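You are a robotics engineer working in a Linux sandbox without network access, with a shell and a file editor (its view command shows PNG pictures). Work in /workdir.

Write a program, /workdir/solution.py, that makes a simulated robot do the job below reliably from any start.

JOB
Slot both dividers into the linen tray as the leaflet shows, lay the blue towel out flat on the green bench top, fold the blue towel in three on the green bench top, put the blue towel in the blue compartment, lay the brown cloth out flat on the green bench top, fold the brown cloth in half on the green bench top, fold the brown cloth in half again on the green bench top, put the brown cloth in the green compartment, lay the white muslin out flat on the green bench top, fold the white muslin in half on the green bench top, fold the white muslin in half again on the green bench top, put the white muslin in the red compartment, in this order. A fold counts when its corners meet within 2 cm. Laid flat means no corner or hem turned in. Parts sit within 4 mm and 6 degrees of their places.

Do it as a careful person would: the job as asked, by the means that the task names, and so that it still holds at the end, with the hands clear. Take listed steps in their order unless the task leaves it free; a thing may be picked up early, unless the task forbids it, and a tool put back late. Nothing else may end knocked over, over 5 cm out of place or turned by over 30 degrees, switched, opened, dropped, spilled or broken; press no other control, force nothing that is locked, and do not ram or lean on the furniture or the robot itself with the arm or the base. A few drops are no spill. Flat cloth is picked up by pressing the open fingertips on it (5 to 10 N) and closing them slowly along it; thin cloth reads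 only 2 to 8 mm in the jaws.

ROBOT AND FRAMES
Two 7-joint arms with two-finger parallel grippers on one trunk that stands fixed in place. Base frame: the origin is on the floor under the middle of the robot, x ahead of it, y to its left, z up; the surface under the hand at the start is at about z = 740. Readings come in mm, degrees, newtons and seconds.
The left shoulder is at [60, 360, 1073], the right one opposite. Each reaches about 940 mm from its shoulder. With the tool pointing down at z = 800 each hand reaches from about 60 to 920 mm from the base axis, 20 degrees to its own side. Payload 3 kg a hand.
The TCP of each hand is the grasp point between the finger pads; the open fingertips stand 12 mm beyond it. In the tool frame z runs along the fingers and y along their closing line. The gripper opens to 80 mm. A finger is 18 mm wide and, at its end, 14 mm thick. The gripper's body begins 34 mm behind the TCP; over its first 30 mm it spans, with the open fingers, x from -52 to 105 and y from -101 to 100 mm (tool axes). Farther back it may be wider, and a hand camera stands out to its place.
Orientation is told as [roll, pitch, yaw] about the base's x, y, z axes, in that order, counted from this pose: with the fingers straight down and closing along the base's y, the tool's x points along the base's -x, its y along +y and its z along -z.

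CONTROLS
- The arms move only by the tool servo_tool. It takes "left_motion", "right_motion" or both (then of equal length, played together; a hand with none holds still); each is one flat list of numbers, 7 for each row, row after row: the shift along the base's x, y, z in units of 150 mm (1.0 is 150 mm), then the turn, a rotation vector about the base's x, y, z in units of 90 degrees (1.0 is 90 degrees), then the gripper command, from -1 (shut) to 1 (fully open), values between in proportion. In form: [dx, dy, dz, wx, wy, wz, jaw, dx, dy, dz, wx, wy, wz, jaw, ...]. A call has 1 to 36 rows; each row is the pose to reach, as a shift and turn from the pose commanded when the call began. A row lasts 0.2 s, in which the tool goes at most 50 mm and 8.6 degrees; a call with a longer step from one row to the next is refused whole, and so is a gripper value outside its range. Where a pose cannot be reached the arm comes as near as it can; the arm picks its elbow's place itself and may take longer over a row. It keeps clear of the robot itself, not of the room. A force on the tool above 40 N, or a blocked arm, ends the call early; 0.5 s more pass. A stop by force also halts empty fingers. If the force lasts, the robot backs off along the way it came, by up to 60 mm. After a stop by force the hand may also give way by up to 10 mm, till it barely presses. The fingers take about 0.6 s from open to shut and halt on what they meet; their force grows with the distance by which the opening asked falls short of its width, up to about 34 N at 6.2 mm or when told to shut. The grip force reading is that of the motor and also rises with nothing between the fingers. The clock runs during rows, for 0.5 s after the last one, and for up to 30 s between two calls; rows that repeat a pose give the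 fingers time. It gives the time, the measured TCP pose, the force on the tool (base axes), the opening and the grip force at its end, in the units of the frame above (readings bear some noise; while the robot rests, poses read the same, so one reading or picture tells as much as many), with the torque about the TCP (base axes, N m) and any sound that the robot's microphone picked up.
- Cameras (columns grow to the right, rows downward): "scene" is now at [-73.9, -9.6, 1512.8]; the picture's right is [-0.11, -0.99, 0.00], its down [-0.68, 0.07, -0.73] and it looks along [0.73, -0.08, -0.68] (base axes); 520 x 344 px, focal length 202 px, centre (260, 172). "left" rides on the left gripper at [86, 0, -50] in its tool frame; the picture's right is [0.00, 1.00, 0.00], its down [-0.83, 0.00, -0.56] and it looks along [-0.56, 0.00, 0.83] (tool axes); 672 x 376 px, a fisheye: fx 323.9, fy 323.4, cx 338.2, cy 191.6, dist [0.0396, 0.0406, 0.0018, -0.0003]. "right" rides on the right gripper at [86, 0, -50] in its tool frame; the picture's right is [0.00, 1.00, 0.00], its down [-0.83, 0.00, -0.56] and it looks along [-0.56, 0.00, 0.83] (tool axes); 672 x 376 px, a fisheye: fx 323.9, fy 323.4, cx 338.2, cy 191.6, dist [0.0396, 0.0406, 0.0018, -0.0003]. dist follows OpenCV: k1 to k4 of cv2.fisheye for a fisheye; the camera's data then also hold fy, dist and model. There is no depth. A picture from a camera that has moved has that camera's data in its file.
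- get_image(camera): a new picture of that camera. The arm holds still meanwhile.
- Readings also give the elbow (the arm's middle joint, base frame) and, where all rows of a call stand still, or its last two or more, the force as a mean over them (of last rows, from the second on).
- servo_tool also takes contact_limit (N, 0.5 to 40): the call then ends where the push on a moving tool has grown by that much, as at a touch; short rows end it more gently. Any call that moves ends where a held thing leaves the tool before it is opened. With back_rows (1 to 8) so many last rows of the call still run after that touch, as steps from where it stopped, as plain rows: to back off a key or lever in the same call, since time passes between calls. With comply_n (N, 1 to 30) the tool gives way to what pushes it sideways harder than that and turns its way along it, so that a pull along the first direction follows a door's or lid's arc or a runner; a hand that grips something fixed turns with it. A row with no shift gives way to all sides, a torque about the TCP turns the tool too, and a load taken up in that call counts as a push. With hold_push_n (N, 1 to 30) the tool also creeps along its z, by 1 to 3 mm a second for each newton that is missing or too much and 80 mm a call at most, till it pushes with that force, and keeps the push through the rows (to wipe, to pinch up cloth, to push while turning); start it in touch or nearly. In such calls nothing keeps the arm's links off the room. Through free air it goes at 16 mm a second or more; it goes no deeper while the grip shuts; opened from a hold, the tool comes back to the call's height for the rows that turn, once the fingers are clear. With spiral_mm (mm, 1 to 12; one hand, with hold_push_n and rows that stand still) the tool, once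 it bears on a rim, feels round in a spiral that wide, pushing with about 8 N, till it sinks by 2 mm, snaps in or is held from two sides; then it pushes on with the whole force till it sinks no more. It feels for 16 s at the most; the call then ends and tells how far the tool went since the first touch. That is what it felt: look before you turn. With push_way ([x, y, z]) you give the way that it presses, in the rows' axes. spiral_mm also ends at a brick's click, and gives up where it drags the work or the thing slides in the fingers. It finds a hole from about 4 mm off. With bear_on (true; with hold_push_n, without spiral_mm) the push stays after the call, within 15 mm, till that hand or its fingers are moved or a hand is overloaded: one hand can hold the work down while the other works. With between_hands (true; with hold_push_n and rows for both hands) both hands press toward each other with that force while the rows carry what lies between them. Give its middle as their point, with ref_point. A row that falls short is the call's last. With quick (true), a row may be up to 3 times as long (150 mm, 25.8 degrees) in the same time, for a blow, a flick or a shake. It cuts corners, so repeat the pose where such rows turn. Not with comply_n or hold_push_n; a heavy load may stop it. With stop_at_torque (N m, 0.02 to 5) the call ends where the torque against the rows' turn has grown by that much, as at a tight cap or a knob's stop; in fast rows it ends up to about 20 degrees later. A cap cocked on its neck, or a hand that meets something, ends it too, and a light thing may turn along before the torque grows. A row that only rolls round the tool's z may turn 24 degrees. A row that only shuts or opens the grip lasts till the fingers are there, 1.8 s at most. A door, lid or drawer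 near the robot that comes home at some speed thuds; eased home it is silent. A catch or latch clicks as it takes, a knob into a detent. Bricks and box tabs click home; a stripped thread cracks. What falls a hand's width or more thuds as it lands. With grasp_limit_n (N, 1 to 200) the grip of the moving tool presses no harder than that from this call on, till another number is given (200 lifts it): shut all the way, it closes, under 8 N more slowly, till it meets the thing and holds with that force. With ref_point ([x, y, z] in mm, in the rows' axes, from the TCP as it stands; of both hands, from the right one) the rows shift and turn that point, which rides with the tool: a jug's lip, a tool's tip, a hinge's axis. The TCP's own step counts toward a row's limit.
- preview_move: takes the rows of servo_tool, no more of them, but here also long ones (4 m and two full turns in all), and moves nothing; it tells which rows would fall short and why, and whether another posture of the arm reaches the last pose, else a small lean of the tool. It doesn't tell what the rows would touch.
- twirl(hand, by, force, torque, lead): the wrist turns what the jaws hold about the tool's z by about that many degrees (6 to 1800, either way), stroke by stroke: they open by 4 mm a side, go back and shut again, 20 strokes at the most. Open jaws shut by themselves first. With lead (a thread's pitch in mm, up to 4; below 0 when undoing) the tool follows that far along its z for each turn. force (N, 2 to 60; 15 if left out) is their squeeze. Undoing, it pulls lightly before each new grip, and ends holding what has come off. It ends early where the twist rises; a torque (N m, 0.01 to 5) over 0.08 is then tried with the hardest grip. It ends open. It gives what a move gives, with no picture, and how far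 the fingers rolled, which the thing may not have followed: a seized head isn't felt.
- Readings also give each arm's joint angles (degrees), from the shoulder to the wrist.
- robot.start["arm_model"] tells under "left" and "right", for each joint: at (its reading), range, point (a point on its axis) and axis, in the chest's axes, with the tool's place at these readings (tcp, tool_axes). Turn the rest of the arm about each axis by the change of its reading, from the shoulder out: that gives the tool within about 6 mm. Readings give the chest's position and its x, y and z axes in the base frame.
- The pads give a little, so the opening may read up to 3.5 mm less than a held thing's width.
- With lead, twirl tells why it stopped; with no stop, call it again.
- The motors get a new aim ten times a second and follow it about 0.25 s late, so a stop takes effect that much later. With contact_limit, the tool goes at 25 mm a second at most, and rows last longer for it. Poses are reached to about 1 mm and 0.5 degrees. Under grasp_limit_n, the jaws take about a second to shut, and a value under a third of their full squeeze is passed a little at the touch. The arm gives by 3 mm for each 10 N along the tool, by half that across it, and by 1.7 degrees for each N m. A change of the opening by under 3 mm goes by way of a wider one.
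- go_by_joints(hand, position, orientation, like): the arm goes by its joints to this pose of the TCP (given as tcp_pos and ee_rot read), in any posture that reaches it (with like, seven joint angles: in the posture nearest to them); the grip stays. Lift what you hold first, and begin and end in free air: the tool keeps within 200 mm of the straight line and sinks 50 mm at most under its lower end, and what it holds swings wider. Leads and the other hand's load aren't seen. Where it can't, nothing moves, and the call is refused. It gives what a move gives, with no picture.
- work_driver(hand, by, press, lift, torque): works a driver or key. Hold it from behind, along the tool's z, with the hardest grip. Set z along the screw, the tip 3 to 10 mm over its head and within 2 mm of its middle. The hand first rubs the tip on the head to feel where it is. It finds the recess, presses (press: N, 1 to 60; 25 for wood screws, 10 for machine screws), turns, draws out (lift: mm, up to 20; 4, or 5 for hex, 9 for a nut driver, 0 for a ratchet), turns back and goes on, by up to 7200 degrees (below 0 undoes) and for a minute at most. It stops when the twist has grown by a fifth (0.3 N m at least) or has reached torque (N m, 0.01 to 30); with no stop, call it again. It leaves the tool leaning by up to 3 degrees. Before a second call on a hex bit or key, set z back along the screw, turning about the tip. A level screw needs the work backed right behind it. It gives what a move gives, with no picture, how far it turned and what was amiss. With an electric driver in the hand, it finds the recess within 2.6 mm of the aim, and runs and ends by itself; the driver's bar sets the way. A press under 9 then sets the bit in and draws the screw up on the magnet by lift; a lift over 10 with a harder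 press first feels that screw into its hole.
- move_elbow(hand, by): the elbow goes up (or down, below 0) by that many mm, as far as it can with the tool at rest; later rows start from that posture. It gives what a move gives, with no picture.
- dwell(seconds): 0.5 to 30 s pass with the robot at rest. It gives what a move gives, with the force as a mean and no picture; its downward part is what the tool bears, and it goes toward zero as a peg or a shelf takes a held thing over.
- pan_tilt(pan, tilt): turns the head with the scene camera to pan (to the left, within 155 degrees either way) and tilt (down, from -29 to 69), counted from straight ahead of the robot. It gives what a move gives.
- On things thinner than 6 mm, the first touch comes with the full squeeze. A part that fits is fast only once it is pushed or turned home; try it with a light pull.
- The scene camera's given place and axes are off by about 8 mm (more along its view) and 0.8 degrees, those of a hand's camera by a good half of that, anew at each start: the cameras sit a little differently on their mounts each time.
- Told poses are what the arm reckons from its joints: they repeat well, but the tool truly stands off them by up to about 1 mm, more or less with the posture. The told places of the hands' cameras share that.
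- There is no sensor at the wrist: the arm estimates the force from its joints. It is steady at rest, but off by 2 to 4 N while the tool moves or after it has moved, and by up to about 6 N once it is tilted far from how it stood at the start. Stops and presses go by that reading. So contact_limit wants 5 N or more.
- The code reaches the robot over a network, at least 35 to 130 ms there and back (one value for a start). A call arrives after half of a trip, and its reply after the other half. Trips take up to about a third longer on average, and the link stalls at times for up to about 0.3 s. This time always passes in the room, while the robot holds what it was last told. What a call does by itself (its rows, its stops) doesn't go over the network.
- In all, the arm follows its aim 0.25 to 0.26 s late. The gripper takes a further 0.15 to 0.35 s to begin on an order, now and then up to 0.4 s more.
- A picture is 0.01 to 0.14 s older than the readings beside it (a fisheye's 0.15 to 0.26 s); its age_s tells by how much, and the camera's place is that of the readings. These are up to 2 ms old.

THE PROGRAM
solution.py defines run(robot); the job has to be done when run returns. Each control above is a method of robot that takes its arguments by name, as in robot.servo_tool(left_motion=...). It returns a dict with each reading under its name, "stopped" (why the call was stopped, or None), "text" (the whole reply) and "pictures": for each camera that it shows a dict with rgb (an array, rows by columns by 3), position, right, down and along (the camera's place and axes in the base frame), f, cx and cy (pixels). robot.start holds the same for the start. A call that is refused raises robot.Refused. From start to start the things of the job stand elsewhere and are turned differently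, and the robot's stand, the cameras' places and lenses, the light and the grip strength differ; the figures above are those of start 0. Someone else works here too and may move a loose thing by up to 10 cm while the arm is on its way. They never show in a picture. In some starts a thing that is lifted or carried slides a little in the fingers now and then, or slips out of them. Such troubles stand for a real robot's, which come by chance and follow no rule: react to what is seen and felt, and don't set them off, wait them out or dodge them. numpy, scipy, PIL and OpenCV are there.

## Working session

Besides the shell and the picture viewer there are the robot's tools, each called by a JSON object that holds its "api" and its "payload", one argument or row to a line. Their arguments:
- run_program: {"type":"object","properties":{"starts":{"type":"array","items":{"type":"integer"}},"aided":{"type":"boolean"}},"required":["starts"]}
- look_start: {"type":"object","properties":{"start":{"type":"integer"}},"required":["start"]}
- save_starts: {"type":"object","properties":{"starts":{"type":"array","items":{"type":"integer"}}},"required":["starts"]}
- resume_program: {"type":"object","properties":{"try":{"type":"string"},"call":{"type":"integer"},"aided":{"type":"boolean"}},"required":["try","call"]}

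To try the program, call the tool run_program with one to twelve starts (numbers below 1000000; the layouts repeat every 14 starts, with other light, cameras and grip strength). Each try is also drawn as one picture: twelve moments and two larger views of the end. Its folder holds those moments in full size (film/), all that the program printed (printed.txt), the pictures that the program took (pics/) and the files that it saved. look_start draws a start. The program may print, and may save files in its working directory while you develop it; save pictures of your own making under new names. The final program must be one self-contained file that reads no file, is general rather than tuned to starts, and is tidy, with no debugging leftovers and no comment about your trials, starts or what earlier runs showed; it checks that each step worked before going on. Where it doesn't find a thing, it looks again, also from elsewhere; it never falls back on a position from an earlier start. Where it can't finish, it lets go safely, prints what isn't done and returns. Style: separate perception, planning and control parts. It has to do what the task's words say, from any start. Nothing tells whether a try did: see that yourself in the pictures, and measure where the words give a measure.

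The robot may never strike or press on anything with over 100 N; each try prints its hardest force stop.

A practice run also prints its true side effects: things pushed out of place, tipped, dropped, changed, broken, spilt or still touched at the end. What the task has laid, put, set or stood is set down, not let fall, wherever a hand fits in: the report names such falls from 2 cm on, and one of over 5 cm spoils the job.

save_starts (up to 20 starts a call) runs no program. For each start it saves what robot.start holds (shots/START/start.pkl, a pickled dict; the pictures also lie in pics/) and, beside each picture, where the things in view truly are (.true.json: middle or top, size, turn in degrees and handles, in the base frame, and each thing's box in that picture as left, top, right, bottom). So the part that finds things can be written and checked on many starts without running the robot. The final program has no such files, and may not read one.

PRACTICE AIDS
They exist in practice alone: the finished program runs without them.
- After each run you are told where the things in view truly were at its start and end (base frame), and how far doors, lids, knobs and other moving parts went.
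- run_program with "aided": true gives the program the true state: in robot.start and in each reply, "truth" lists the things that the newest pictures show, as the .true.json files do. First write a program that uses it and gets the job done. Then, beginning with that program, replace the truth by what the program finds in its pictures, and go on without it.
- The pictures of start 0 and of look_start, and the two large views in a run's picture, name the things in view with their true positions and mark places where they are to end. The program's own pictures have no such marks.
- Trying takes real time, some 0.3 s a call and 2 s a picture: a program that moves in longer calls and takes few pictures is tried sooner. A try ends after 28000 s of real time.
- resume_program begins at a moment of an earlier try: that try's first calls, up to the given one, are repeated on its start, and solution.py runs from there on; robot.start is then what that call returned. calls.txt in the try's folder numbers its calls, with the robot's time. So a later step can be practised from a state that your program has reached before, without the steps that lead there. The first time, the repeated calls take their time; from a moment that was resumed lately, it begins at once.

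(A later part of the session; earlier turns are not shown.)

```bash
cd /workdir; cat dev/p3a_pose.py dev/p4a_arms.py dev/p4b_handling.py
```

```text
# ----------------------------------------------------------------------------------------------
# Planning
# ----------------------------------------------------------------------------------------------

@dataclass(frozen=True, eq=False)
class Pose:
    """A hand's pose and opening.

    At yaw 0 the fingers close along y and the camera is on the robot's side of them. `lean` is
    the level direction in which the fingers point; its length is their angle from the vertical.
    """
    position: np.ndarray
    yaw: float = 0.0
    lean: tuple = (0.0, 0.0)
    opening: float = FULLY_OPEN

    @classmethod
    def from_vector(cls, v):
        return cls(np.array(v[:3]), float(v[3]), np.array(v[4:6]), float(v[6]))

    @classmethod
    def from_axes(cls, position, axes, near_yaw, opening):
        fingers = axes[:, 2]
        lean = unit(fingers[:2]) * np.degrees(np.arccos(np.clip(-fingers[2], -1, 1)))
        upright = rotation([-lean[1], lean[0], 0.0]) @ axes
        yaw = near_yaw + wrap(bearing(-upright[:, 0]) - near_yaw)
        return cls(np.array(position, float), yaw, lean, opening)

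    @property
    def vector(self):
        return np.concatenate([self.position, [self.yaw], self.lean, [self.opening]])

    @property
    def axes(self):
        return rotation([self.lean[1], -self.lean[0], 0]) @ rotation([0, 0, self.yaw]) @ FINGERS_DOWN

    @property
    def xy(self):
        return np.asarray(self.position[:2], float)

    def but(self, **changes):
        return replace(self, **changes)

    def toward(self, other, share):
        return Pose.from_vector(self.vector + share * (other.vector - self.vector))

    def at_z(self, z):
        return self.but(position=at_height(self.position, z))

    def shifted(self, xy=(0.0, 0.0), up=0.0):
        return self.but(position=self.position + np.append(xy, up))


def in_reach(hand, pose, margin=0.0):
    fingers = pose.axes[:, 2]
    to_shoulder = SHOULDER[hand] - pose.position + WRIST_BEHIND_TCP * fingers
    along = to_shoulder @ fingers
    across = np.linalg.norm(to_shoulder - along * fingers)
    return np.hypot(along, across - WRIST_ASIDE) <= WRIST_REACH - margin


def leant_to_reach(hand, pose, direction=None, most=45.0, margin=0.0):
    """The pose with the least extra lean that brings it within reach, or None."""
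    direction = unit(pose.xy - SHOULDER[hand][:2] if direction is None else direction)
    for angle in np.arange(0.0, most + 0.1, 2.5):
        leant = pose.but(lean=pose.lean + angle * direction)
        if in_reach(hand, leant, margin):
            return leant
    return None


def drawn_into_reach(hand, pose):
    """The pose, moved level toward the shoulder as far as need be."""
    step = 5.0 * unit(SHOULDER[hand][:2] - pose.xy)
    moved = (pose.shifted(i * step) for i in range(80))
    return next((p for p in moved if in_reach(hand, p, margin=3.0)), pose)


def yaw_range(hand, xy):
    """The least and the greatest yaw that the wrist allows at a place."""
    return np.sort(bearing(xy - SHOULDER[hand][:2]) + SIDE[hand] * np.array(WRIST_TURN))


def jaw_yaws(hand, xy, yaw):
    """The usable yaws that close the fingers along the same line as `yaw`."""
    low, high = yaw_range(hand, xy)
    return [float(y) for y in wrap(yaw, 180.0) + np.arange(-360, 361, 180) if low <= y <= high]


def jaw_yaw(hand, xy, yaw, liked):
    return min(jaw_yaws(hand, xy, yaw), key=lambda y: abs(y - liked))


def underside(pose):
    """The corners of the gripper's body on the fingers' side."""
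    return pose.position + np.array(GRIPPER_UNDERSIDE) @ pose.axes.T


def clearance(poses):
    """The least distance between the two hands."""
    left, right = (poses[hand].position + HAND_BALLS[:, :3] @ poses[hand].axes.T for hand in HANDS)
    radii = HAND_BALLS[:, 3]
    return (np.linalg.norm(left[:, None] - right, axis=2) - radii[:, None] - radii).min()


def kept_apart(poses, margin=45.0):
    """The two poses, moved away from each other as far as need be."""
    step = 6.0 * unit(poses["left"].xy - poses["right"].xy + [0.0, 1.0])
    for _ in range(40):
        if clearance(poses) >= margin:
            break
        poses = {hand: drawn_into_reach(hand, pose.shifted(SIDE[hand] * step))
                 for hand, pose in poses.items()}
    return poses


def together(steps):
    """A list of poses by hand, as paths by hand."""
    return {hand: [step[hand] for step in steps] for hand in steps[0]}


def route(starts, goals, height):
    """Steps for both hands that keep them apart, and no lower than `height` on the way."""
    def raised(poses):
        return {hand: drawn_into_reach(hand, pose.at_z(max(pose.position[2], height)))
                for hand, pose in poses.items()}

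    first, last = raised(starts), raised(goals)
    way = [{hand: first[hand].toward(last[hand], share).but(opening=goals[hand].opening)
            for hand in HANDS} for share in np.linspace(0, 1, 8)]
    if min(map(clearance, way)) < 45:
        way = [kept_apart(step) for step in way]
    else:
        way = [way[-1]]
    steps = [first] + way + [last, goals]
    return [step for before, step in zip([starts] + steps, steps)
            if any(dist(before[hand].vector, step[hand].vector) > 1 for hand in HANDS)] or [goals]


def camera_pose(place, yaw, tilt):
    """The pose that puts the hand's camera there, looking `tilt` ahead of straight down."""
    pose = Pose(np.zeros(3), yaw, (tilt - CAMERA_SQUINT) * heading(yaw))
    return pose.but(position=np.asarray(place, float) - pose.axes @ CAMERA_IN_TOOL)


def survey_poses(tray, bench):
    """Pairs of poses from which the cameras see the tray and the bench's edges from many sides."""
    left = [((100, -90), 1050, -75, 34), ((100, -270), 1050, 100, 34), ((60, -370), 1100, -50, 34),
            ((120, -170), 910, -90, 20), ((-120, -170), 910, -90, 20)]
    right = [((-55, 245), 1030, -80, 34), ((-15, -165), 1040, 90, 29), ((45, 55), 1060, 150, 34),
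             ((-95, 230), 920, 90, 20), ((-335, 230), 910, 90, 20)]
    return [{"left": camera_pose(at_height(bench.world(l[0]), l[1]), *l[2:]),
             "right": camera_pose(at_height(tray.world(r[0]), r[1]), *r[2:])}
            for l, r in zip(left, right)]


def pose_above(xy, height, divider):
    """The right hand's pose for looking straight down, the picture's width along a divider."""
    return camera_pose(at_height(xy, BENCH_Z + height), 90.0 + divider.turn, 5.0)


def pose_beside(tray):
    """The right hand's pose for looking into the tray from over the red compartment's corner."""
    return camera_pose(at_height(tray.world((-130, 160)), BENCH_Z + 330), tray.yaw - 30, 30.0)


def divider_grasp(divider, frame):
    """The right hand's pose for taking a standing divider, or None.

    Where the divider is far, the hand leans across it; the fingers then tip it to their faces.
    """
    yaw = jaw_yaw("right", frame.origin, frame.yaw, 180.0 - divider.turn)
    across = left_of(heading(yaw))
    across *= np.sign(across @ (frame.origin - SHOULDER["right"][:2]))
    grasps = []
    for offset in divider.holds:
        upright = Pose(at_height(frame.origin + offset * heading(yaw), BENCH_Z + 33), yaw, opening=42.0)
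        grasps.append(leant_to_reach("right", upright, across, most=32.5))
    return min(filter(None, grasps), key=lambda grasp: np.linalg.norm(grasp.lean), default=None)


def divider_place(divider, tray):
    return Frame(tray.world(divider.place), tray.yaw + divider.turn)


def moved_with(grasp, start, goal, up=0.0):
    """The pose in which a divider, taken by `grasp` where it stood at `start`, stands at `goal`."""
    yaw = jaw_yaw("right", goal.origin, goal.yaw, grasp.yaw)
    xy = goal.origin + (grasp.xy - start.origin) @ heading(grasp.yaw) * heading(yaw)
    return Pose(at_height(xy, grasp.position[2] + up), yaw, opening=0.0)


def insertion_path(divider, seat, tray):
    """From over the slots to where both ends of the divider are level between the walls.

    The divider is hardly shorter than the gap. So one end is dipped in first and kept against its
    wall till the other is in: the long divider's heavier end, the short one's at the long divider.
    Each end weaves a little on its way down, so that it drops into the slot if it meets a rib.
    """
    ahead = heading(seat.yaw) * np.sign(unit(tray.origin - seat.xy) @ heading(seat.yaw))
    to_first_end = (tray.world(divider.place) - seat.xy) @ ahead + divider.length / 2
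    rim = TRAY_RIM_Z - TRAY_FLOOR_Z + (4.0 if divider.turn else 1.0)

    def pose(along, up, tilt, weave=0.0, swing=0.0):
        across = weave + swing * to_first_end / divider.length
        return (seat.shifted(along * ahead + across * left_of(ahead), rim + up)
                .but(yaw=seat.yaw - np.degrees(swing / divider.length), lean=-tilt * ahead))

    first_end = [pose(-3.0, up, 3.2, weave=2.5 * (-1) ** k) for k, up in enumerate(np.arange(13.0, 1.0, -1.5))]
    second_end = [pose(5.0, -8.0 - 5.0 * share, 3.2 * (1 - share), swing=4.0 * (-1) ** k)
                  for k, share in enumerate(np.linspace(0.0, 1.0, 8))]
    return [pose(-3.0, 22.0, 3.2), *first_end, pose(4.5, -1.0, 3.2), *second_end, pose(3.0, -16.0, 0.0)]


# ----------------------------------------------------------------------------------------------
# Control
# ----------------------------------------------------------------------------------------------

# Paces, as the most mm and degrees in one row
FAST, BRISK, STEADY, GENTLE = (90.0, 16.0), (46.0, 8.0), (35.0, 8.0), (24.0, 8.0)
SLOW, CREEP, FEED = (12.0, 5.4), (3.0, 1.2), (1.4, 1.0)
ROWS_PER_CALL = 36


class Setback(Exception):
    """A try at a step went wrong; the step may be tried again."""


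class GiveUp(Exception):
    """A step cannot be done."""


class Arms:
    """Moves the hands, and keeps their poses and readings."""

    def __init__(self, robot):
        self.robot = robot
        self.pose = {hand: Pose(np.zeros(3), 70.0, opening=min(robot.start[f"{hand}_grip_width"],
                                                               FULLY_OPEN)) for hand in HANDS}
        self._read(robot.start, self.pose)

    def _read(self, reply, asked):
        self.readings = reply
        for hand, pose in {**self.pose, **asked}.items():
            turn = Rotation.from_euler("xyz", reply[f"{hand}_ee_rot"], degrees=True).as_matrix()
            self.pose[hand] = Pose.from_axes(reply[f"{hand}_tcp_pos"], turn @ FINGERS_DOWN,
                                             pose.yaw, pose.opening)

    @property
    def clock(self):
        return self.readings["t"]

    def width(self, hand):
        return self.readings[f"{hand}_grip_width"]

    def squeeze(self, hand):
        return self.readings[f"{hand}_finger_force"]

    def _rows(self, paths, pace, settle):
        """The paths cut into rows: an array of rows by hands by pose vectors."""
        last, rows = np.array([self.pose[hand].vector for hand in paths]), []
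        for poses in zip(*paths.values()):
            goal = np.array([pose.vector for pose in poses])
            last[:, 6] = goal[:, 6]
            change = goal - last
            shift = np.linalg.norm(change[:, :3], axis=1).max()
            turn = np.linalg.norm(change[:, 3:6], axis=1).max() * 1.02
            count = max(int(np.ceil(max(shift / pace[0], turn / pace[1]))), 1)
            rows += [last + change * (i + 1) / count for i in range(count)]
            last = goal
        return np.array(rows + [last] * settle)

    def _motion(self, hand, vectors):
        start, numbers = self.pose[hand], []
        for pose in map(Pose.from_vector, vectors):
            turn = Rotation.from_matrix(pose.axes @ start.axes.T).as_rotvec(degrees=True)
            numbers += [*(pose.position - start.position) / 150, *turn / 90,
                        np.clip(2 * pose.opening / FULLY_OPEN - 1, -1, 1)]
        return [float(n) for n in numbers]

    def follow(self, paths, pace=BRISK, settle=0, **options):
        """Lead hands through their lists of poses together. Gives why they stopped, or None."""
        rows = self._rows(paths, pace, settle)
        if pace is FAST:
            options["quick"] = True
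        while len(rows):
            turned = np.abs(rows[:, :, 3] - [self.pose[hand].yaw for hand in paths]).max(axis=1)
            count = min([ROWS_PER_CALL, len(rows), *np.flatnonzero(turned > 160)[:1] + 1])
            part, rows = rows[:count], rows[count:]
            motions = {f"{hand}_motion": self._motion(hand, part[:, i]) for i, hand in enumerate(paths)}
            try:
                reply = self.robot.servo_tool(**motions, **options)
            except self.robot.Refused as refusal:
                return f"a move was refused: {refusal}"
            self._read(reply, {hand: Pose.from_vector(part[-1, i]) for i, hand in enumerate(paths)})
            if reply["stopped"]:
                return reply["stopped"]
            if len(rows) and any(dist(self.pose[hand].vector[:6], part[-1, i, :6]) > 15
                                 for i, hand in enumerate(paths)):
                return "a hand fell short on its way"
        return None

    def go(self, paths, pace=BRISK, settle=0):
        """Like follow, for moves that should meet nothing and arrive."""
        stopped = self.follow(paths, pace, settle)
        if stopped:
            raise Setback(stopped)
        for hand, path in paths.items():
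            if dist(self.pose[hand].position, path[-1].position) > 12:
                raise Setback(f"the {hand} hand fell short")

    def can_follow(self, paths):
        rows = self._rows(paths, (400.0, 60.0), 0)[:ROWS_PER_CALL]
        motions = {f"{hand}_motion": self._motion(hand, rows[:, i]) for i, hand in enumerate(paths)}
        text = self.robot.preview_move(**motions)["text"]
        if "fall short" in text: log("preview", text[:200].replace("\n", " "))  # DEV
        return "fall short" not in text

    def set_openings(self, openings):
        """Work the fingers where the hands stand; `openings` gives each hand's successive widths."""
        return self.follow({hand: [self.pose[hand].but(opening=w) for w in widths]
                            for hand, widths in openings.items()})

    def shut(self, hands):
        """Shut the fingers hard. Where they stall, easing off a little frees them."""
        self.set_openings({hand: [0.0] for hand in hands})
        for _ in range(2):
            weak = [hand for hand in hands if self.squeeze(hand) < 19 and self.width(hand) > 0.5]
            if weak:
                self.set_openings({hand: [self.width(hand) + 1.5, 0.0] for hand in weak})

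    def travel(self, goals, height=BENCH_Z + 150):
        """Take empty hands to their goals, going no lower than `height` between them."""
        self.go(together(route(dict(self.pose), {**self.pose, **goals}, height)), FAST, settle=2)

    def let_go(self):
        """Open the hands where they are, raise them, and free an arm that is stuck."""
        low = {hand: pose for hand, pose in self.pose.items() if pose.position[2] < BENCH_Z + 140}
        self.follow({hand: [pose.shifted(up=3).but(opening=max(pose.opening, 40.0))] * 2
                     for hand, pose in self.pose.items()})
        if low:
            self.follow({hand: [self.pose[hand].at_z(BENCH_Z + 150)] for hand in low})
        for hand in filter(self.is_wound_up, HANDS):
            self.unwind(hand)

    def is_wound_up(self, hand):
        """Whether the arm's wrist is bent backward, or a joint stands at its stop."""
        angles = np.array(self.readings[f"{hand}_joint angles"])
        log("joints", hand, angles)  # DEV
        return angles[5] < 0 or np.abs(angles[:, None] - self.robot.start["arm_model"][hand]["range"]).min() < 4

    def unwind(self, hand):
        """Take an arm to its waiting pose by its joints, in a posture like the one it began in."""
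        pose = waiting_pose(hand).but(opening=self.pose[hand].opening)
        turn = Rotation.from_matrix(pose.axes @ FINGERS_DOWN.T).as_euler("xyz", degrees=True)
        with suppress(self.robot.Refused):
            self._read(self.robot.go_by_joints(hand=hand, position=pose.position.tolist(), orientation=turn.tolist(),
                                               like=list(self.robot.start[f"{hand}_joint angles"])), {hand: pose})

    def withdraw(self):
        """Let go, and take both hands clear of the bench."""
        self.let_go()
        goals = {hand: waiting_pose(hand) for hand in HANDS}
        self.follow(together(route(dict(self.pose), goals, BENCH_Z + 150)), FAST)


class Eyes:
    """Takes the hand cameras' pictures."""

    def __init__(self, robot, arms):
        self.robot, self.arms = robot, arms
        self.cameras = {hand: Camera() for hand in HANDS}

    def view(self, hand):
        picture = self.robot.get_image(camera=hand)["pictures"][hand]
        return View(picture, self.cameras[hand], self.arms.width(hand))

    def views_from(self, poses):
        self.arms.travel({hand: drawn_into_reach(hand, pose) for hand, pose in poses.items()})
        return {hand: self.view(hand) for hand in poses}


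class Handling:
    """The hands' moves on cloth."""

    def __init__(self, arms):
        self.arms = arms

    def hover(self, poses):
        """Bring hands over their poses, and any other hand out of the way."""
        self.arms.travel({hand: poses[hand].shifted(up=65) if hand in poses else waiting_pose(hand)
                          for hand in HANDS}, BENCH_Z + 130)

    def press(self, poses, force, clear=5.0):
        """From above, set the fingertips on the cloth."""
        arms = self.arms
        arms.follow({hand: [pose.shifted(up=clear)] for hand, pose in poses.items()}, GENTLE)
        arms.follow({hand: [arms.pose[hand]] for hand in poses}, settle=round(clear / 2), hold_push_n=force,
                    push_way=[0, 0, -1])

    def shove(self, paths, clear):
        """Slide a cloth under the fingertips."""
        arms, starts = self.arms, {hand: path[0] for hand, path in paths.items()}
        self.hover(starts)
        self.press(starts, 6.0, clear)
        arms.follow({hand: [pose.at_z(arms.pose[hand].position[2]) for pose in path[1:]]
                     for hand, path in paths.items()}, SLOW, settle=1, hold_push_n=6.0, push_way=[0, 0, -1])
        arms.go({hand: [drawn_into_reach(hand, arms.pose[hand].shifted(up=60))] for hand in paths})

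    def pinch(self, poses, middle, clear=6.0):
        """Pinch the cloth up; a hand that catches nothing tries again, nearer the cloth's middle."""
        arms, empty = self.arms, dict(poses)
        self.hover(poses)
        for _ in range(3):
            self.press(empty, 7.0, clear)
            arms.shut(list(empty))
            log("pinch", {h: (arms.width(h), arms.pose[h].position, round(g.yaw), round(np.linalg.norm(g.lean))) for h, g in empty.items()})  # DEV
            empty = {hand: pose.shifted(10 * unit(middle - pose.xy)).but(opening=min(pose.opening + 14, 76))
                     for hand, pose in empty.items() if arms.width(hand) < 0.8}
            if not empty:
                return
            arms.go({hand: [arms.pose[hand].shifted(up=25), pose.shifted(up=30)]
                     for hand, pose in empty.items()}, GENTLE, settle=2)
        raise Setback("the fingers did not catch it")

    def try_pinch(self, hand, pose, clear):
        """Pinch once, coming down slowly from that high. Gives whether the hand caught something."""
        arms = self.arms
        self.hover({hand: pose.shifted(up=clear)})
        arms.go({hand: [pose.shifted(up=clear)]}, GENTLE)
        arms.follow({hand: [pose.shifted(up=-2)]}, SLOW, contact_limit=6)
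        self.press({hand: arms.pose[hand]}, 7.0)
        arms.shut([hand])
        caught = arms.width(hand) > 0.8
        if not caught:
            self.release([hand], pose.opening)
        return caught

    def release(self, hands, opening, away=(0.0, 0.0)):
        """Open the fingers, clear of the bench, and raise them."""
        arms = self.arms
        lowest = {hand: BENCH_Z + fingertip_depth(arms.pose[hand]) + 4 for hand in hands}
        arms.follow({hand: [arms.pose[hand].at_z(max(arms.pose[hand].position[2], z)).but(opening=opening)]
                     for hand, z in lowest.items()})
        arms.go({hand: [drawn_into_reach(hand, arms.pose[hand].shifted(away, up=up)) for up in (16, 70)]
                 for hand in hands}, GENTLE)

    def stretch(self, span, most):
        """Part the hands till the cloth between them is taut. Gives the gap to carry it at."""
        self.arms.follow(together([span.but(gap=most).poses()]), SLOW, contact_limit=6)
        return Span.of(self.arms.pose).gap - 6

    def smooth(self, corners, middle, clear):
        """Stroke out to a left and a right corner just above the cloth, and press on them."""
        arms = self.arms
        for strokes in smoothing_strokes(corners, middle):
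            self.hover({hand: start for hand, (start, _) in strokes.items()})
            arms.go({hand: [start.shifted(up=clear)] for hand, (start, _) in strokes.items()}, GENTLE)
            self.press({hand: end for hand, (_, end) in strokes.items()}, 7.0, clear)
            arms.go({hand: [arms.pose[hand].shifted(up=60)] for hand in strokes})

    def clamp(self, paths, thinnest):
        """Take a hem at the bench's edge between the fingers. Gives whether all hands hold enough."""
        arms = self.arms
        starts = {hand: start for hand, (start, _) in paths.items()}
        above = {hand: start.shifted((-12.0, 20.0 * SIDE[hand]), up=90) for hand, start in starts.items()}
        arms.travel({hand: above.get(hand, waiting_pose(hand)) for hand in HANDS})
        arms.go({hand: [start.shifted((-3.0, 0.0), up=14), start] for hand, start in starts.items()}, GENTLE, 1)
        arms.follow({hand: [start.but(opening=0.0)] for hand, start in starts.items()}, settle=1, grasp_limit_n=10)
        arms.follow({hand: [end] for hand, (_, end) in paths.items()}, FEED)
        arms.follow({hand: [arms.pose[hand]] for hand in paths}, grasp_limit_n=200)
        arms.shut(list(paths))
        peek(arms, paths, "clamp")  # DEV
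        if all(thinnest < arms.width(hand) < 16 for hand in paths):
            return True
        self.leave_edge(list(paths))
        return False

    def leave_edge(self, hands):
        """Leave what juts over the bench's edge: open wide, and draw back before rising."""
        arms = self.arms
        arms.set_openings({hand: [FULLY_OPEN] for hand in hands})
        arms.go({hand: [arms.pose[hand].shifted((-55.0, 0.0), up=up) for up in (0, 110)] for hand in hands}, GENTLE)
```

```bash
cd /workdir; cat dev/p[0-9]*.py | grep -v '# DEV$' > /tmp/cur.py; diff dev/final_036.py /tmp/cur.py | head -330; grep -c "did not find" runs/03[0-7]*/printed.txt | grep -v ':0'
```

```text
6a7
> from contextlib import suppress
479a481,496
> def best_match(grid, raster, length, pattern, least):
>     """The frame in which a pattern fits a raster best, or None if it scores less than `least`.
> 
>     `pattern(beyond, across)` gives (weight, area) pairs, from how far points lie beyond the ends
>     of a bar of this length, and how far to its side.
>     """
>     offsets, best = Grid.around((0, 0), 3 * (length // 6 + 14) + 1.5, 3.0).xy + 1.5, (least, None)
>     for yaw in np.arange(-90, 90, 2.0):
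>         along, across = np.abs(np.moveaxis(Frame(np.zeros(2), yaw).local(offsets), -1, 0))
>         kernel = sum(weight * area / area.sum() for weight, area in pattern(along - length / 2, across))
>         score = cv2.filter2D(raster.astype(np.float32), -1, kernel, borderType=cv2.BORDER_CONSTANT)
>         if score.max() > best[0]:
>             best = score.max(), Frame(grid.xy[score > score.max() - 0.005].mean(axis=0), yaw)
>     return best[1]
> 
> 
481a499,502
>     def pattern(beyond, across):
>         return ((1, (beyond < 0) & (across < 3.5)), (-1, (beyond < 0) & (np.abs(across - 27) < 4)),
>                 (-1, (np.abs(beyond - 26) < 10) & (across < 5)))
> 
487,498c508,525
<     half, best = divider.length / 2, (0.6, None)
<     offsets = Grid.around((0, 0), 3 * (half // 3 + 14) + 1.5, 3.0).xy + 1.5
<     for yaw in np.arange(-90, 90, 2.0):
<         along, across = np.abs(np.moveaxis(Frame(np.zeros(2), yaw).local(offsets), -1, 0))
<         core = (along < half) & (across < 3.5)
<         flanks = (along < half) & (np.abs(across - 27) < 4)
<         ends = (np.abs(along - half - 26) < 10) & (across < 5)
<         kernel = core / core.sum() - flanks / flanks.sum() - ends / ends.sum()
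<         score = cv2.filter2D(wood.astype(np.float32), -1, kernel, borderType=cv2.BORDER_CONSTANT)
<         if score.max() > best[0]:
<             best = score.max(), Frame(grid.xy[score > score.max() - 0.005].mean(axis=0), yaw)
<     return best[1]
---
>     return best_match(grid, wood, divider.length, pattern, 0.6)
> 
> 
> def spot_lying_divider(view, divider, tray, bench):
>     """The frame of a divider that lies on its side on the bench, or in or on the tray; or None.
> 
>     Wood counts for it and all else against it, except where there is wood anyway.
>     """
>     def pattern(beyond, across):
>         outside = np.maximum(beyond, across - DIVIDER_HEIGHT / 2)
>         return ((1, outside < 0), (-0.4, (outside > 1) & (outside < 11)))
> 
>     grid = Grid(440, 1040, -900, 600, 3.0)
>     points = grid.points(BENCH_Z + DIVIDER_THICKNESS + 2)
>     floors = floor_in_sight(view, grid, tray)
>     floors["bench"] &= on_green_top(bench, grid.xy) & (grid.xy[..., 0] < BACK_LIMIT + 30)
>     evidence = np.any(list(floors.values()), axis=0) * (2.0 * view.coloured(points, "wood", 0.25) - 1)
>     return best_match(grid, evidence, divider.length, pattern, 1.0)
1494a1522,1578
> # Standing a fallen divider up: how far it juts over the bench's edge, where, and the hand's pitch there
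> DIVIDER_OVERHANG, REGRASP_Y, REGRASP_PITCH = 16.0, -40.0, 72.0
> 
> 
> def over_walls(frame, half_length, across, tray):
>     """How much of an area lies over the tray's walls or the long divider's place.
> 
>     It reaches that far along the frame's x, and spans these distances to both of its sides.
>     """
>     area = Grid(-half_length, half_length, *across, 3.0).xy
>     local = np.abs(tray.local(frame.world(np.array([area, -area]))))
>     out = local.max(axis=-1)
>     return np.mean((out < TRAY_HALF + 2) & ((out > TRAY_INNER_HALF - 2) | (local[..., 1] < 7)))
> 
> 
> def lying_grasp(divider, frame, tray):
>     """The right hand's pose for taking a lying divider by its long edges.
> 
>     None if the upright hand does not reach it, or a finger finds no room.
>     """
>     yaw = jaw_yaw("right", frame.origin, frame.yaw, 135.0)
>     grasps = (Pose(at_height(frame.origin + offset * heading(yaw), BENCH_Z + FINGERTIP), yaw, opening=60.0)
>               for offset in divider.holds)
>     return next((grasp for grasp in grasps if in_reach("right", grasp, 2.0) and grasp.xy[0] > 545
>                  and over_walls(Frame(grasp.xy, yaw), 14.0, (22.0, 62.0), tray) == 0), None)
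> 
> 
> def freeing_path(divider, frame, tray):
>     """The right hand's poses for sliding a lying divider the least way to where it can be taken; or None."""
>     def slid(shift):
>         return Frame(frame.origin + shift, frame.yaw)
> 
>     def jam(shift):
>         return over_walls(slid(shift), divider.length / 2, (0.0, DIVIDER_HEIGHT / 2), tray)
> 
>     start = best_pinch(pinch_options("right", frame.origin, frame.yaw, 0.0, 90, BENCH_Z + 16), 135.0)
>     shifts = (length * heading(way) for length in (20, 35, 55, 80, 110, 150, 200) for way in range(180, 540, 30))
>     for shift in shifts if start else ():
>         if (all(lying_grasp(divider, slid(share * shift), tray) for share in (0.75, 1.0))
>                 and max(jam(share * shift) for share in (0.25, 0.5, 0.75, 1.0)) <= 1.5 * jam(0 * shift)):
>             return [start, start.shifted(shift)]
>     return None
> 
> 
> def overhanging_place(bench):
>     """The frame in which a lying divider juts over the bench's edge."""
>     x = edge_x(bench, REGRASP_Y) - DIVIDER_OVERHANG + DIVIDER_HEIGHT / 2
>     return Frame(np.array([x, REGRASP_Y]), bench.yaw + 90.0)
> 
> 
> def overhang_grasp(divider, frame):
>     """The right hand's pose for taking such a divider by its faces, and the pose in which it would stand."""
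>     xy = frame.world([divider.holds[0], 0.0])
>     grasp = hem_pose("right", at_height(xy - [DIVIDER_HEIGHT / 2 - 2.5, 0.0], BENCH_Z + 9), REGRASP_PITCH, opening=40.0)
>     return grasp, Pose(at_height(xy, BENCH_Z + DIVIDER_HEIGHT - 3), frame.yaw, opening=0.0)
> 
> 
1616c1700
<         """Open the hands where they are and raise them."""
---
>         """Open the hands where they are, raise them, and free an arm that is stuck."""
1621a1706,1720
>         for hand in filter(self.is_wound_up, HANDS):
>             self.unwind(hand)
> 
>     def is_wound_up(self, hand):
>         """Whether the arm's wrist is bent backward, or a joint stands at its stop."""
>         angles = np.array(self.readings[f"{hand}_joint angles"])
>         return angles[5] < 0 or np.abs(angles[:, None] - self.robot.start["arm_model"][hand]["range"]).min() < 4
> 
>     def unwind(self, hand):
>         """Take an arm to its waiting pose by its joints, in a posture like the one it began in."""
>         pose = waiting_pose(hand).but(opening=self.pose[hand].opening)
>         turn = Rotation.from_matrix(pose.axes @ FINGERS_DOWN.T).as_euler("xyz", degrees=True)
>         with suppress(self.robot.Refused):
>             self._read(self.robot.go_by_joints(hand=hand, position=pose.position.tolist(), orientation=turn.tolist(),
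>                                                like=list(self.robot.start[f"{hand}_joint angles"])), {hand: pose})
1737,1738c1836
<         arms.set_openings({hand: [30.0] for hand in paths})
<         arms.go({hand: [start.shifted((-25.0, 0.0), up=25), above[hand]] for hand, start in starts.items()})
---
>         self.leave_edge(list(paths))
1740a1839,1844
>     def leave_edge(self, hands):
>         """Leave what juts over the bench's edge: open wide, and draw back before rising."""
>         arms = self.arms
>         arms.set_openings({hand: [FULLY_OPEN] for hand in hands})
>         arms.go({hand: [arms.pose[hand].shifted((-55.0, 0.0), up=up) for up in (0, 110)] for hand in hands}, GENTLE)
> 
1818c1922
<         self.place.persist(self.try_once, 8)
---
>         self.place.persist(self.try_once, 10)
1831,1832c1935,1938
<         view = place.view_from(pose_above(rough.origin, next(self.heights), divider))
<         frame = find_divider(view, divider, place.tray, place.bench)
---
>         frame = self.find_standing(rough)
>         if frame is None:
>             self.stand_up(rough)
>             frame = self.find_standing(self.search())
1834c1940
<             raise Setback(f"the {divider.name} is no longer where it was")
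---
>             raise Setback(f"the {divider.name} does not stand")
1842,1845c1948,1953
<         place = self.place
<         for local in ((30 + self.divider.turn, 300), (100, 500), (-50, 330), (100, 700)):
<             view = place.view_from(pose_above(place.tray.world(local), 380, self.divider))
<             rough = spot_divider(view, self.divider, place.tray, place.bench)
---
>         """Where the divider roughly is, standing or lying."""
>         place, divider = self.place, self.divider
>         for local in ((30 + divider.turn, 300), (0, 30), (100, 500), (-50, 330), (100, 700), (0, -200)):
>             view = place.view_from(pose_above(place.tray.world(local), 380, divider))
>             rough = (spot_divider(view, divider, place.tray, place.bench)
>                      or spot_lying_divider(view, divider, place.tray, place.bench))
1848c1956,1971
<         raise Setback(f"the {self.divider.name} is not to be seen standing on the bench")
---
>         raise Setback(f"the {divider.name} is not to be seen")
> 
>     def find_standing(self, rough):
>         place = self.place
>         view = place.view_from(pose_above(rough.origin, next(self.heights), self.divider))
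>         frame = find_divider(view, self.divider, place.tray, place.bench)
>         return frame
> 
>     def find_lying(self, rough):
>         place = self.place
>         yaw = jaw_yaw("right", rough.origin, rough.yaw + 90.0, 90.0)
>         view = place.view_from(camera_pose(at_height(rough.origin, BENCH_Z + 320), yaw, 3.0))
>         frame = spot_lying_divider(view, self.divider, place.tray, place.bench)
>         if frame is None:
>             raise Setback(f"the {self.divider.name} is no longer where it was")
>         return frame
1888c2011,2012
<         arms, back = self.arms, drawn_into_reach("right", moved_with(grasp, frame, self.place.clear_spot))
---
>         arms, spot = self.arms, self.place.clear_spot or Frame(self.place.tray.world((0.0, 240.0)), self.place.tray.yaw)
>         back = drawn_into_reach("right", moved_with(grasp, frame, spot))
1891a2016,2072
>     def stand_up(self, rough):
>         """Stand a fallen divider up. Its faces can be taken only where it juts over the bench's edge."""
>         arms, frame = self.arms, self.lay_at_edge(*self.take_lying(rough))
>         grasp, standing = overhang_grasp(self.divider, frame)
>         before = grasp.but(position=grasp.position - 40 * grasp.axes[:, 2])
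>         arms.travel({"right": before.shifted(up=90)})
>         arms.go({"right": [before, grasp]}, GENTLE, settle=1)
>         arms.follow({"right": [grasp.but(opening=0.0)]}, settle=2, grasp_limit_n=12)
>         arms.follow({"right": [grasp.shifted((3.0, 0.0), up=18).but(opening=0.0)]}, CREEP)
>         arms.follow({"right": [arms.pose["right"]]}, grasp_limit_n=200)
>         arms.shut(["right"])
>         if not 6 < arms.width("right") < 13:
>             Handling(arms).leave_edge(["right"])
>             raise Setback(f"the fingers missed the {self.divider.name} at the bench's edge")
>         arms.go({"right": [standing.shifted((90.0, 0.0)).at_z(self.CARRYING_Z)]}, GENTLE)
>         self.put_back(frame, standing)
>         arms.let_go()
>         self.place.report(f"The {self.divider.name} had fallen over, and is stood up.")
> 
>     def take_lying(self, rough):
>         """Take a lying divider by its long edges, sliding it free if need be. Gives its frame and the grasp."""
>         arms, divider, tray = self.arms, self.divider, self.place.tray
>         for _ in range(4):
>             frame = rough = self.find_lying(rough)
>             grasp = lying_grasp(divider, frame, tray)
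>             path = None if grasp else freeing_path(divider, frame, tray)
>             if path is None:
>                 break
>             Handling(arms).shove({"right": path}, 12.0)
>             rough = Frame(path[-1].xy, frame.yaw)
>         if grasp is None:
>             raise Setback(f"the {divider.name} lies where it cannot be taken")
>         arms.travel({"right": grasp.shifted(up=70)})
>         arms.go({"right": [grasp.shifted(up=45)]}, GENTLE)
>         self.touch_down(grasp)
>         arms.shut(["right"])
>         if abs(arms.width("right") - DIVIDER_HEIGHT) > 5:
>             raise Setback(f"the fingers missed the lying {divider.name}")
>         return frame, grasp
> 
>     def lay_at_edge(self, frame, grasp):
>         """Lay the divider down so that it juts over the bench's edge. Gives its frame there."""
>         arms, goal = self.arms, overhanging_place(self.place.bench)
>         laid = moved_with(grasp, frame, goal)
>         inside = laid.shifted((25.0, 0.0))
>         arms.go({"right": [arms.pose["right"].at_z(self.CARRYING_Z), inside.shifted((60.0, 0.0)).at_z(self.CARRYING_Z),
>                            inside.shifted(up=45), laid.shifted(up=12)]}, STEADY)
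>         self.touch_down(laid)
>         arms.set_openings({"right": [62.0]})
>         arms.go({"right": [arms.pose["right"].shifted(up=70)]})
>         return goal
> 
>     def touch_down(self, pose):
>         """Sink till the hand touches, and ease off, so that the fingers can move."""
>         self.arms.follow({"right": [pose.shifted(up=-4)]}, SLOW, contact_limit=7)
>         self.arms.go({"right": [self.arms.pose["right"].shifted(up=1.5)]})
> 
2243c2424
<             if off.min() > -12 and off.max() < 39 - bite and abs(turn) < 4 and abs(shift[1]) < 45:
---
>             if off.min() > -12 and off.max() < 39 - bite and abs(turn) < 4 and -45 < shift[1] < 22:
2270c2451
<         self.thickness = min(2.7, *map(arms.width, HANDS))
---
>         self.thickness = min(2.2, *map(arms.width, HANDS))
runs/036_start110/printed.txt:2
runs/037_start1/printed.txt:1
runs/037_start4/printed.txt:1
runs/037_start6/printed.txt:1
runs/037_start9/printed.txt:1
```

```bash
cd /workdir; ls runs | cut -d_ -f1 | uniq -c | tail -14; grep -h "sunk\|entered" runs/037*/log.txt | cut -c1-80 | head -70
```

```text
      1 024
      1 025
      1 026
      1 027
      1 028
      1 029
     12 030
     12 031
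     12 032
     12 033
     12 034
     12 035
     12 036
     12 037
[125   179s w  295] entered [ 0.7 -0.6 -0.4]
[126   181s w  298] sunk [ 2.8 -0.3 -0.3]
[144   217s w  346] entered [-0.9 -0.5 -0.6]
[145   219s w  349] sunk [ 1.1 -2.6  0.2]
[ 42    62s w  103] entered [ 1.5 -0.6  1.3]
[ 43    63s w  106] sunk [ 4.1 -0.5 20.4]
[ 62   103s w  171] entered [ 0.8 -0.5 -0.4]
[ 63   105s w  175] sunk [3.  0.3 0.2]
[134   224s w  347] entered [0.1 0.3 0.6]
[135   226s w  349] sunk [ 0.2 -2.9  0.1]
[ 32    48s w   91] entered [ 1.  -1.1  0.5]
[ 33    49s w   95] sunk [ 3.  -0.3  0. ]
[ 51    87s w  157] entered [-0.4 -0.  -0.6]
[ 52    89s w  161] sunk [ 0.2 -2.8  0.9]
[ 51    80s w  133] entered [0.7 0.5 0.3]
[ 52    82s w  136] sunk [3.3 0.7 0.1]
[ 32    46s w   86] entered [ 1.1 -0.6  0.7]
[ 33    47s w   88] sunk [ 4.  -0.5 19.7]
[ 52    84s w  145] entered [-0.5 -0.3 -0.5]
[ 53    86s w  149] sunk [ 2.7 -0.2  0.1]
[ 60    85s w  157] entered [-0.  -0.4  0.3]
[ 61    87s w  161] sunk [ 4.   0.  -2.1]
[ 79   127s w  220] entered [ 0.4 -0.4 -0.5]
[ 80   129s w  222] sunk [ 1.  -3.5  0.7]
[ 32    49s w   93] entered [ 0.3 -1.3  1.2]
[ 33    50s w   95] sunk [ 3.  -1.  20.2]
[ 52    89s w  161] entered [0.5 0.2 0. ]
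[ 53    91s w  164] sunk [ 3.7  0.7 -0.3]
[118   203s w  312] entered [ 0.   0.6 -0.9]
[119   205s w  316] sunk [ 0.1 -2.6 -0.2]
[ 32    49s w   88] entered [0.2 0.2 0.3]
[ 33    51s w   91] sunk [ 3.8  0.1 14.2]
[ 52    90s w  153] entered [ 0.6 -0.5  0.2]
[ 53    91s w  156] sunk [3.6 0.1 0.2]
```

```bash
cd /workdir; for k in 2 3 4 9 10; do echo == $k; grep -n "DROPPED" runs/037_start$k/log.txt | cut -c1-200; ls runs/037_start$k/pics | grep png | tr '\n' ' ' | cut -c1-700; echo; done; cat dev/mont.py
```

```text
== 2
45:[ 42    51s w   90] DROPPED {'centre': [763.0, -511.0, 784.0], 'yaw': -90.0, 'tilt': 6}
000_left.png 000_right.png 000_scene.png 002_left.png 003_right.png 005_left.png 006_right.png 010_left.png 011_right.png 013_left.png 014_right.png 017_left.png 018_right.png 020_left.png 021_right.png 037_right.png 040_right.png 042_right.png 050_scene.png 056_right.png 058_right.png 061_right.png 063_right.png 065_right.png 069_right.png 071_right.png 074_right.png 076_right.png 078_right.png 082_right.png 084_right.png 087_right.png 089_right.png 091_right.png 095_right.png 097_right.png 100_right.png 102_right.png 105_right.png 107_right.png 110_right.png 113_right.png 116_right.png 118_right.png 120_right.png 123_right.png 126_right.png 128_right.png 131_right.png 133_right.png 135_rig

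== 3
115:[ 85   134s w  208] DROPPED {'centre': [802.0, -333.0, 769.0], 'yaw': 90.0, 'tilt': 84}
000_left.png 000_right.png 000_scene.png 002_left.png 003_right.png 005_left.png 006_right.png 010_left.png 011_right.png 013_left.png 014_right.png 017_left.png 018_right.png 020_left.png 021_right.png 031_right.png 033_right.png 035_right.png 047_right.png 050_right.png 052_right.png 054_right.png 070_right.png 074_right.png 076_right.png 079_right.png 089_right.png 093_right.png 095_right.png 097_right.png 105_scene.png 109_right.png 113_right.png 115_right.png 117_right.png 120_right.png 123_right.png 127_right.png 129_right.png 131_right.png 133_right.png 137_right.png 140_right.png 143_right.png 145_right.png 147_right.png 151_right.png 154_right.png 156_right.png 158_right.png 161_rig

== 4
82:[ 71   114s w  188] DROPPED {'centre': [731.0, -483.0, 751.0], 'yaw': -137.0, 'tilt': 90}
000_left.png 000_right.png 000_scene.png 002_left.png 003_right.png 005_left.png 006_right.png 010_left.png 011_right.png 013_left.png 014_right.png 017_left.png 018_right.png 020_left.png 021_right.png 025_right.png 027_right.png 030_right.png 048_right.png 050_right.png 053_right.png 055_right.png 070_right.png 074_right.png 076_right.png 079_right.png 087_scene.png 091_right.png 095_right.png 097_right.png 100_right.png 103_right.png 107_right.png 110_right.png 112_right.png 115_right.png 118_right.png 122_right.png 125_right.png 127_right.png 130_right.png 132_right.png 135_right.png 139_right.png 141_right.png 143_right.png 145_right.png 149_right.png 152_right.png 154_right.png 157_rig

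== 9
82:[ 71   118s w  199] DROPPED {'centre': [859.0, -96.0, 745.0], 'yaw': -29.0, 'tilt': 90}
000_left.png 000_right.png 000_scene.png 002_left.png 003_right.png 005_left.png 006_right.png 010_left.png 011_right.png 014_left.png 015_right.png 017_left.png 018_right.png 020_left.png 021_right.png 025_right.png 028_right.png 030_right.png 048_right.png 050_right.png 053_right.png 055_right.png 070_right.png 074_right.png 076_right.png 079_right.png 086_scene.png 090_right.png 094_right.png 096_right.png 098_right.png 101_right.png 109_right.png 117_right.png 126_right.png 136_right.png 140_right.png 142_right.png 144_right.png 146_right.png 154_right.png 162_right.png 170_right.png 180_right.png 184_right.png 186_right.png 188_right.png 190_right.png 198_right.png 206_right.png 214_rig

== 10
25:[ 32    39s w   63] DROPPED {'centre': [753.0, -606.0, 768.0], 'yaw': -1.0, 'tilt': 90}
000_left.png 000_right.png 000_scene.png 002_left.png 003_right.png 005_left.png 006_right.png 010_left.png 011_right.png 013_left.png 014_right.png 017_left.png 018_right.png 020_left.png 021_right.png 025_right.png 028_right.png 030_right.png 038_scene.png 044_right.png 055_right.png 067_right.png 078_right.png 090_right.png 101_right.png 112_right.png 123_right.png 134_right.png 

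import sys
from PIL import Image, ImageDraw
# usage: mont.py out cols scale files...
out,cols,sc=sys.argv[1],int(sys.argv[2]),float(sys.argv[3])
fs=sys.argv[4:]
ims=[Image.open(f).convert('RGB') for f in fs]
w=int(max(i.width for i in ims)*sc); h=int(max(i.height for i in ims)*sc)
W=Image.new('RGB',(cols*w,((len(ims)+cols-1)//cols)*h))
for k,im in enumerate(ims):
    im=im.resize((int(im.width*sc),int(im.height*sc)),Image.LANCZOS)
    ImageDraw.Draw(im).text((2,2),fs[k].split('/')[-1][:-4],fill=(255,255,0))
    W.paste(im,((k%cols)*w,(k//cols)*h))
W.save(out)
```

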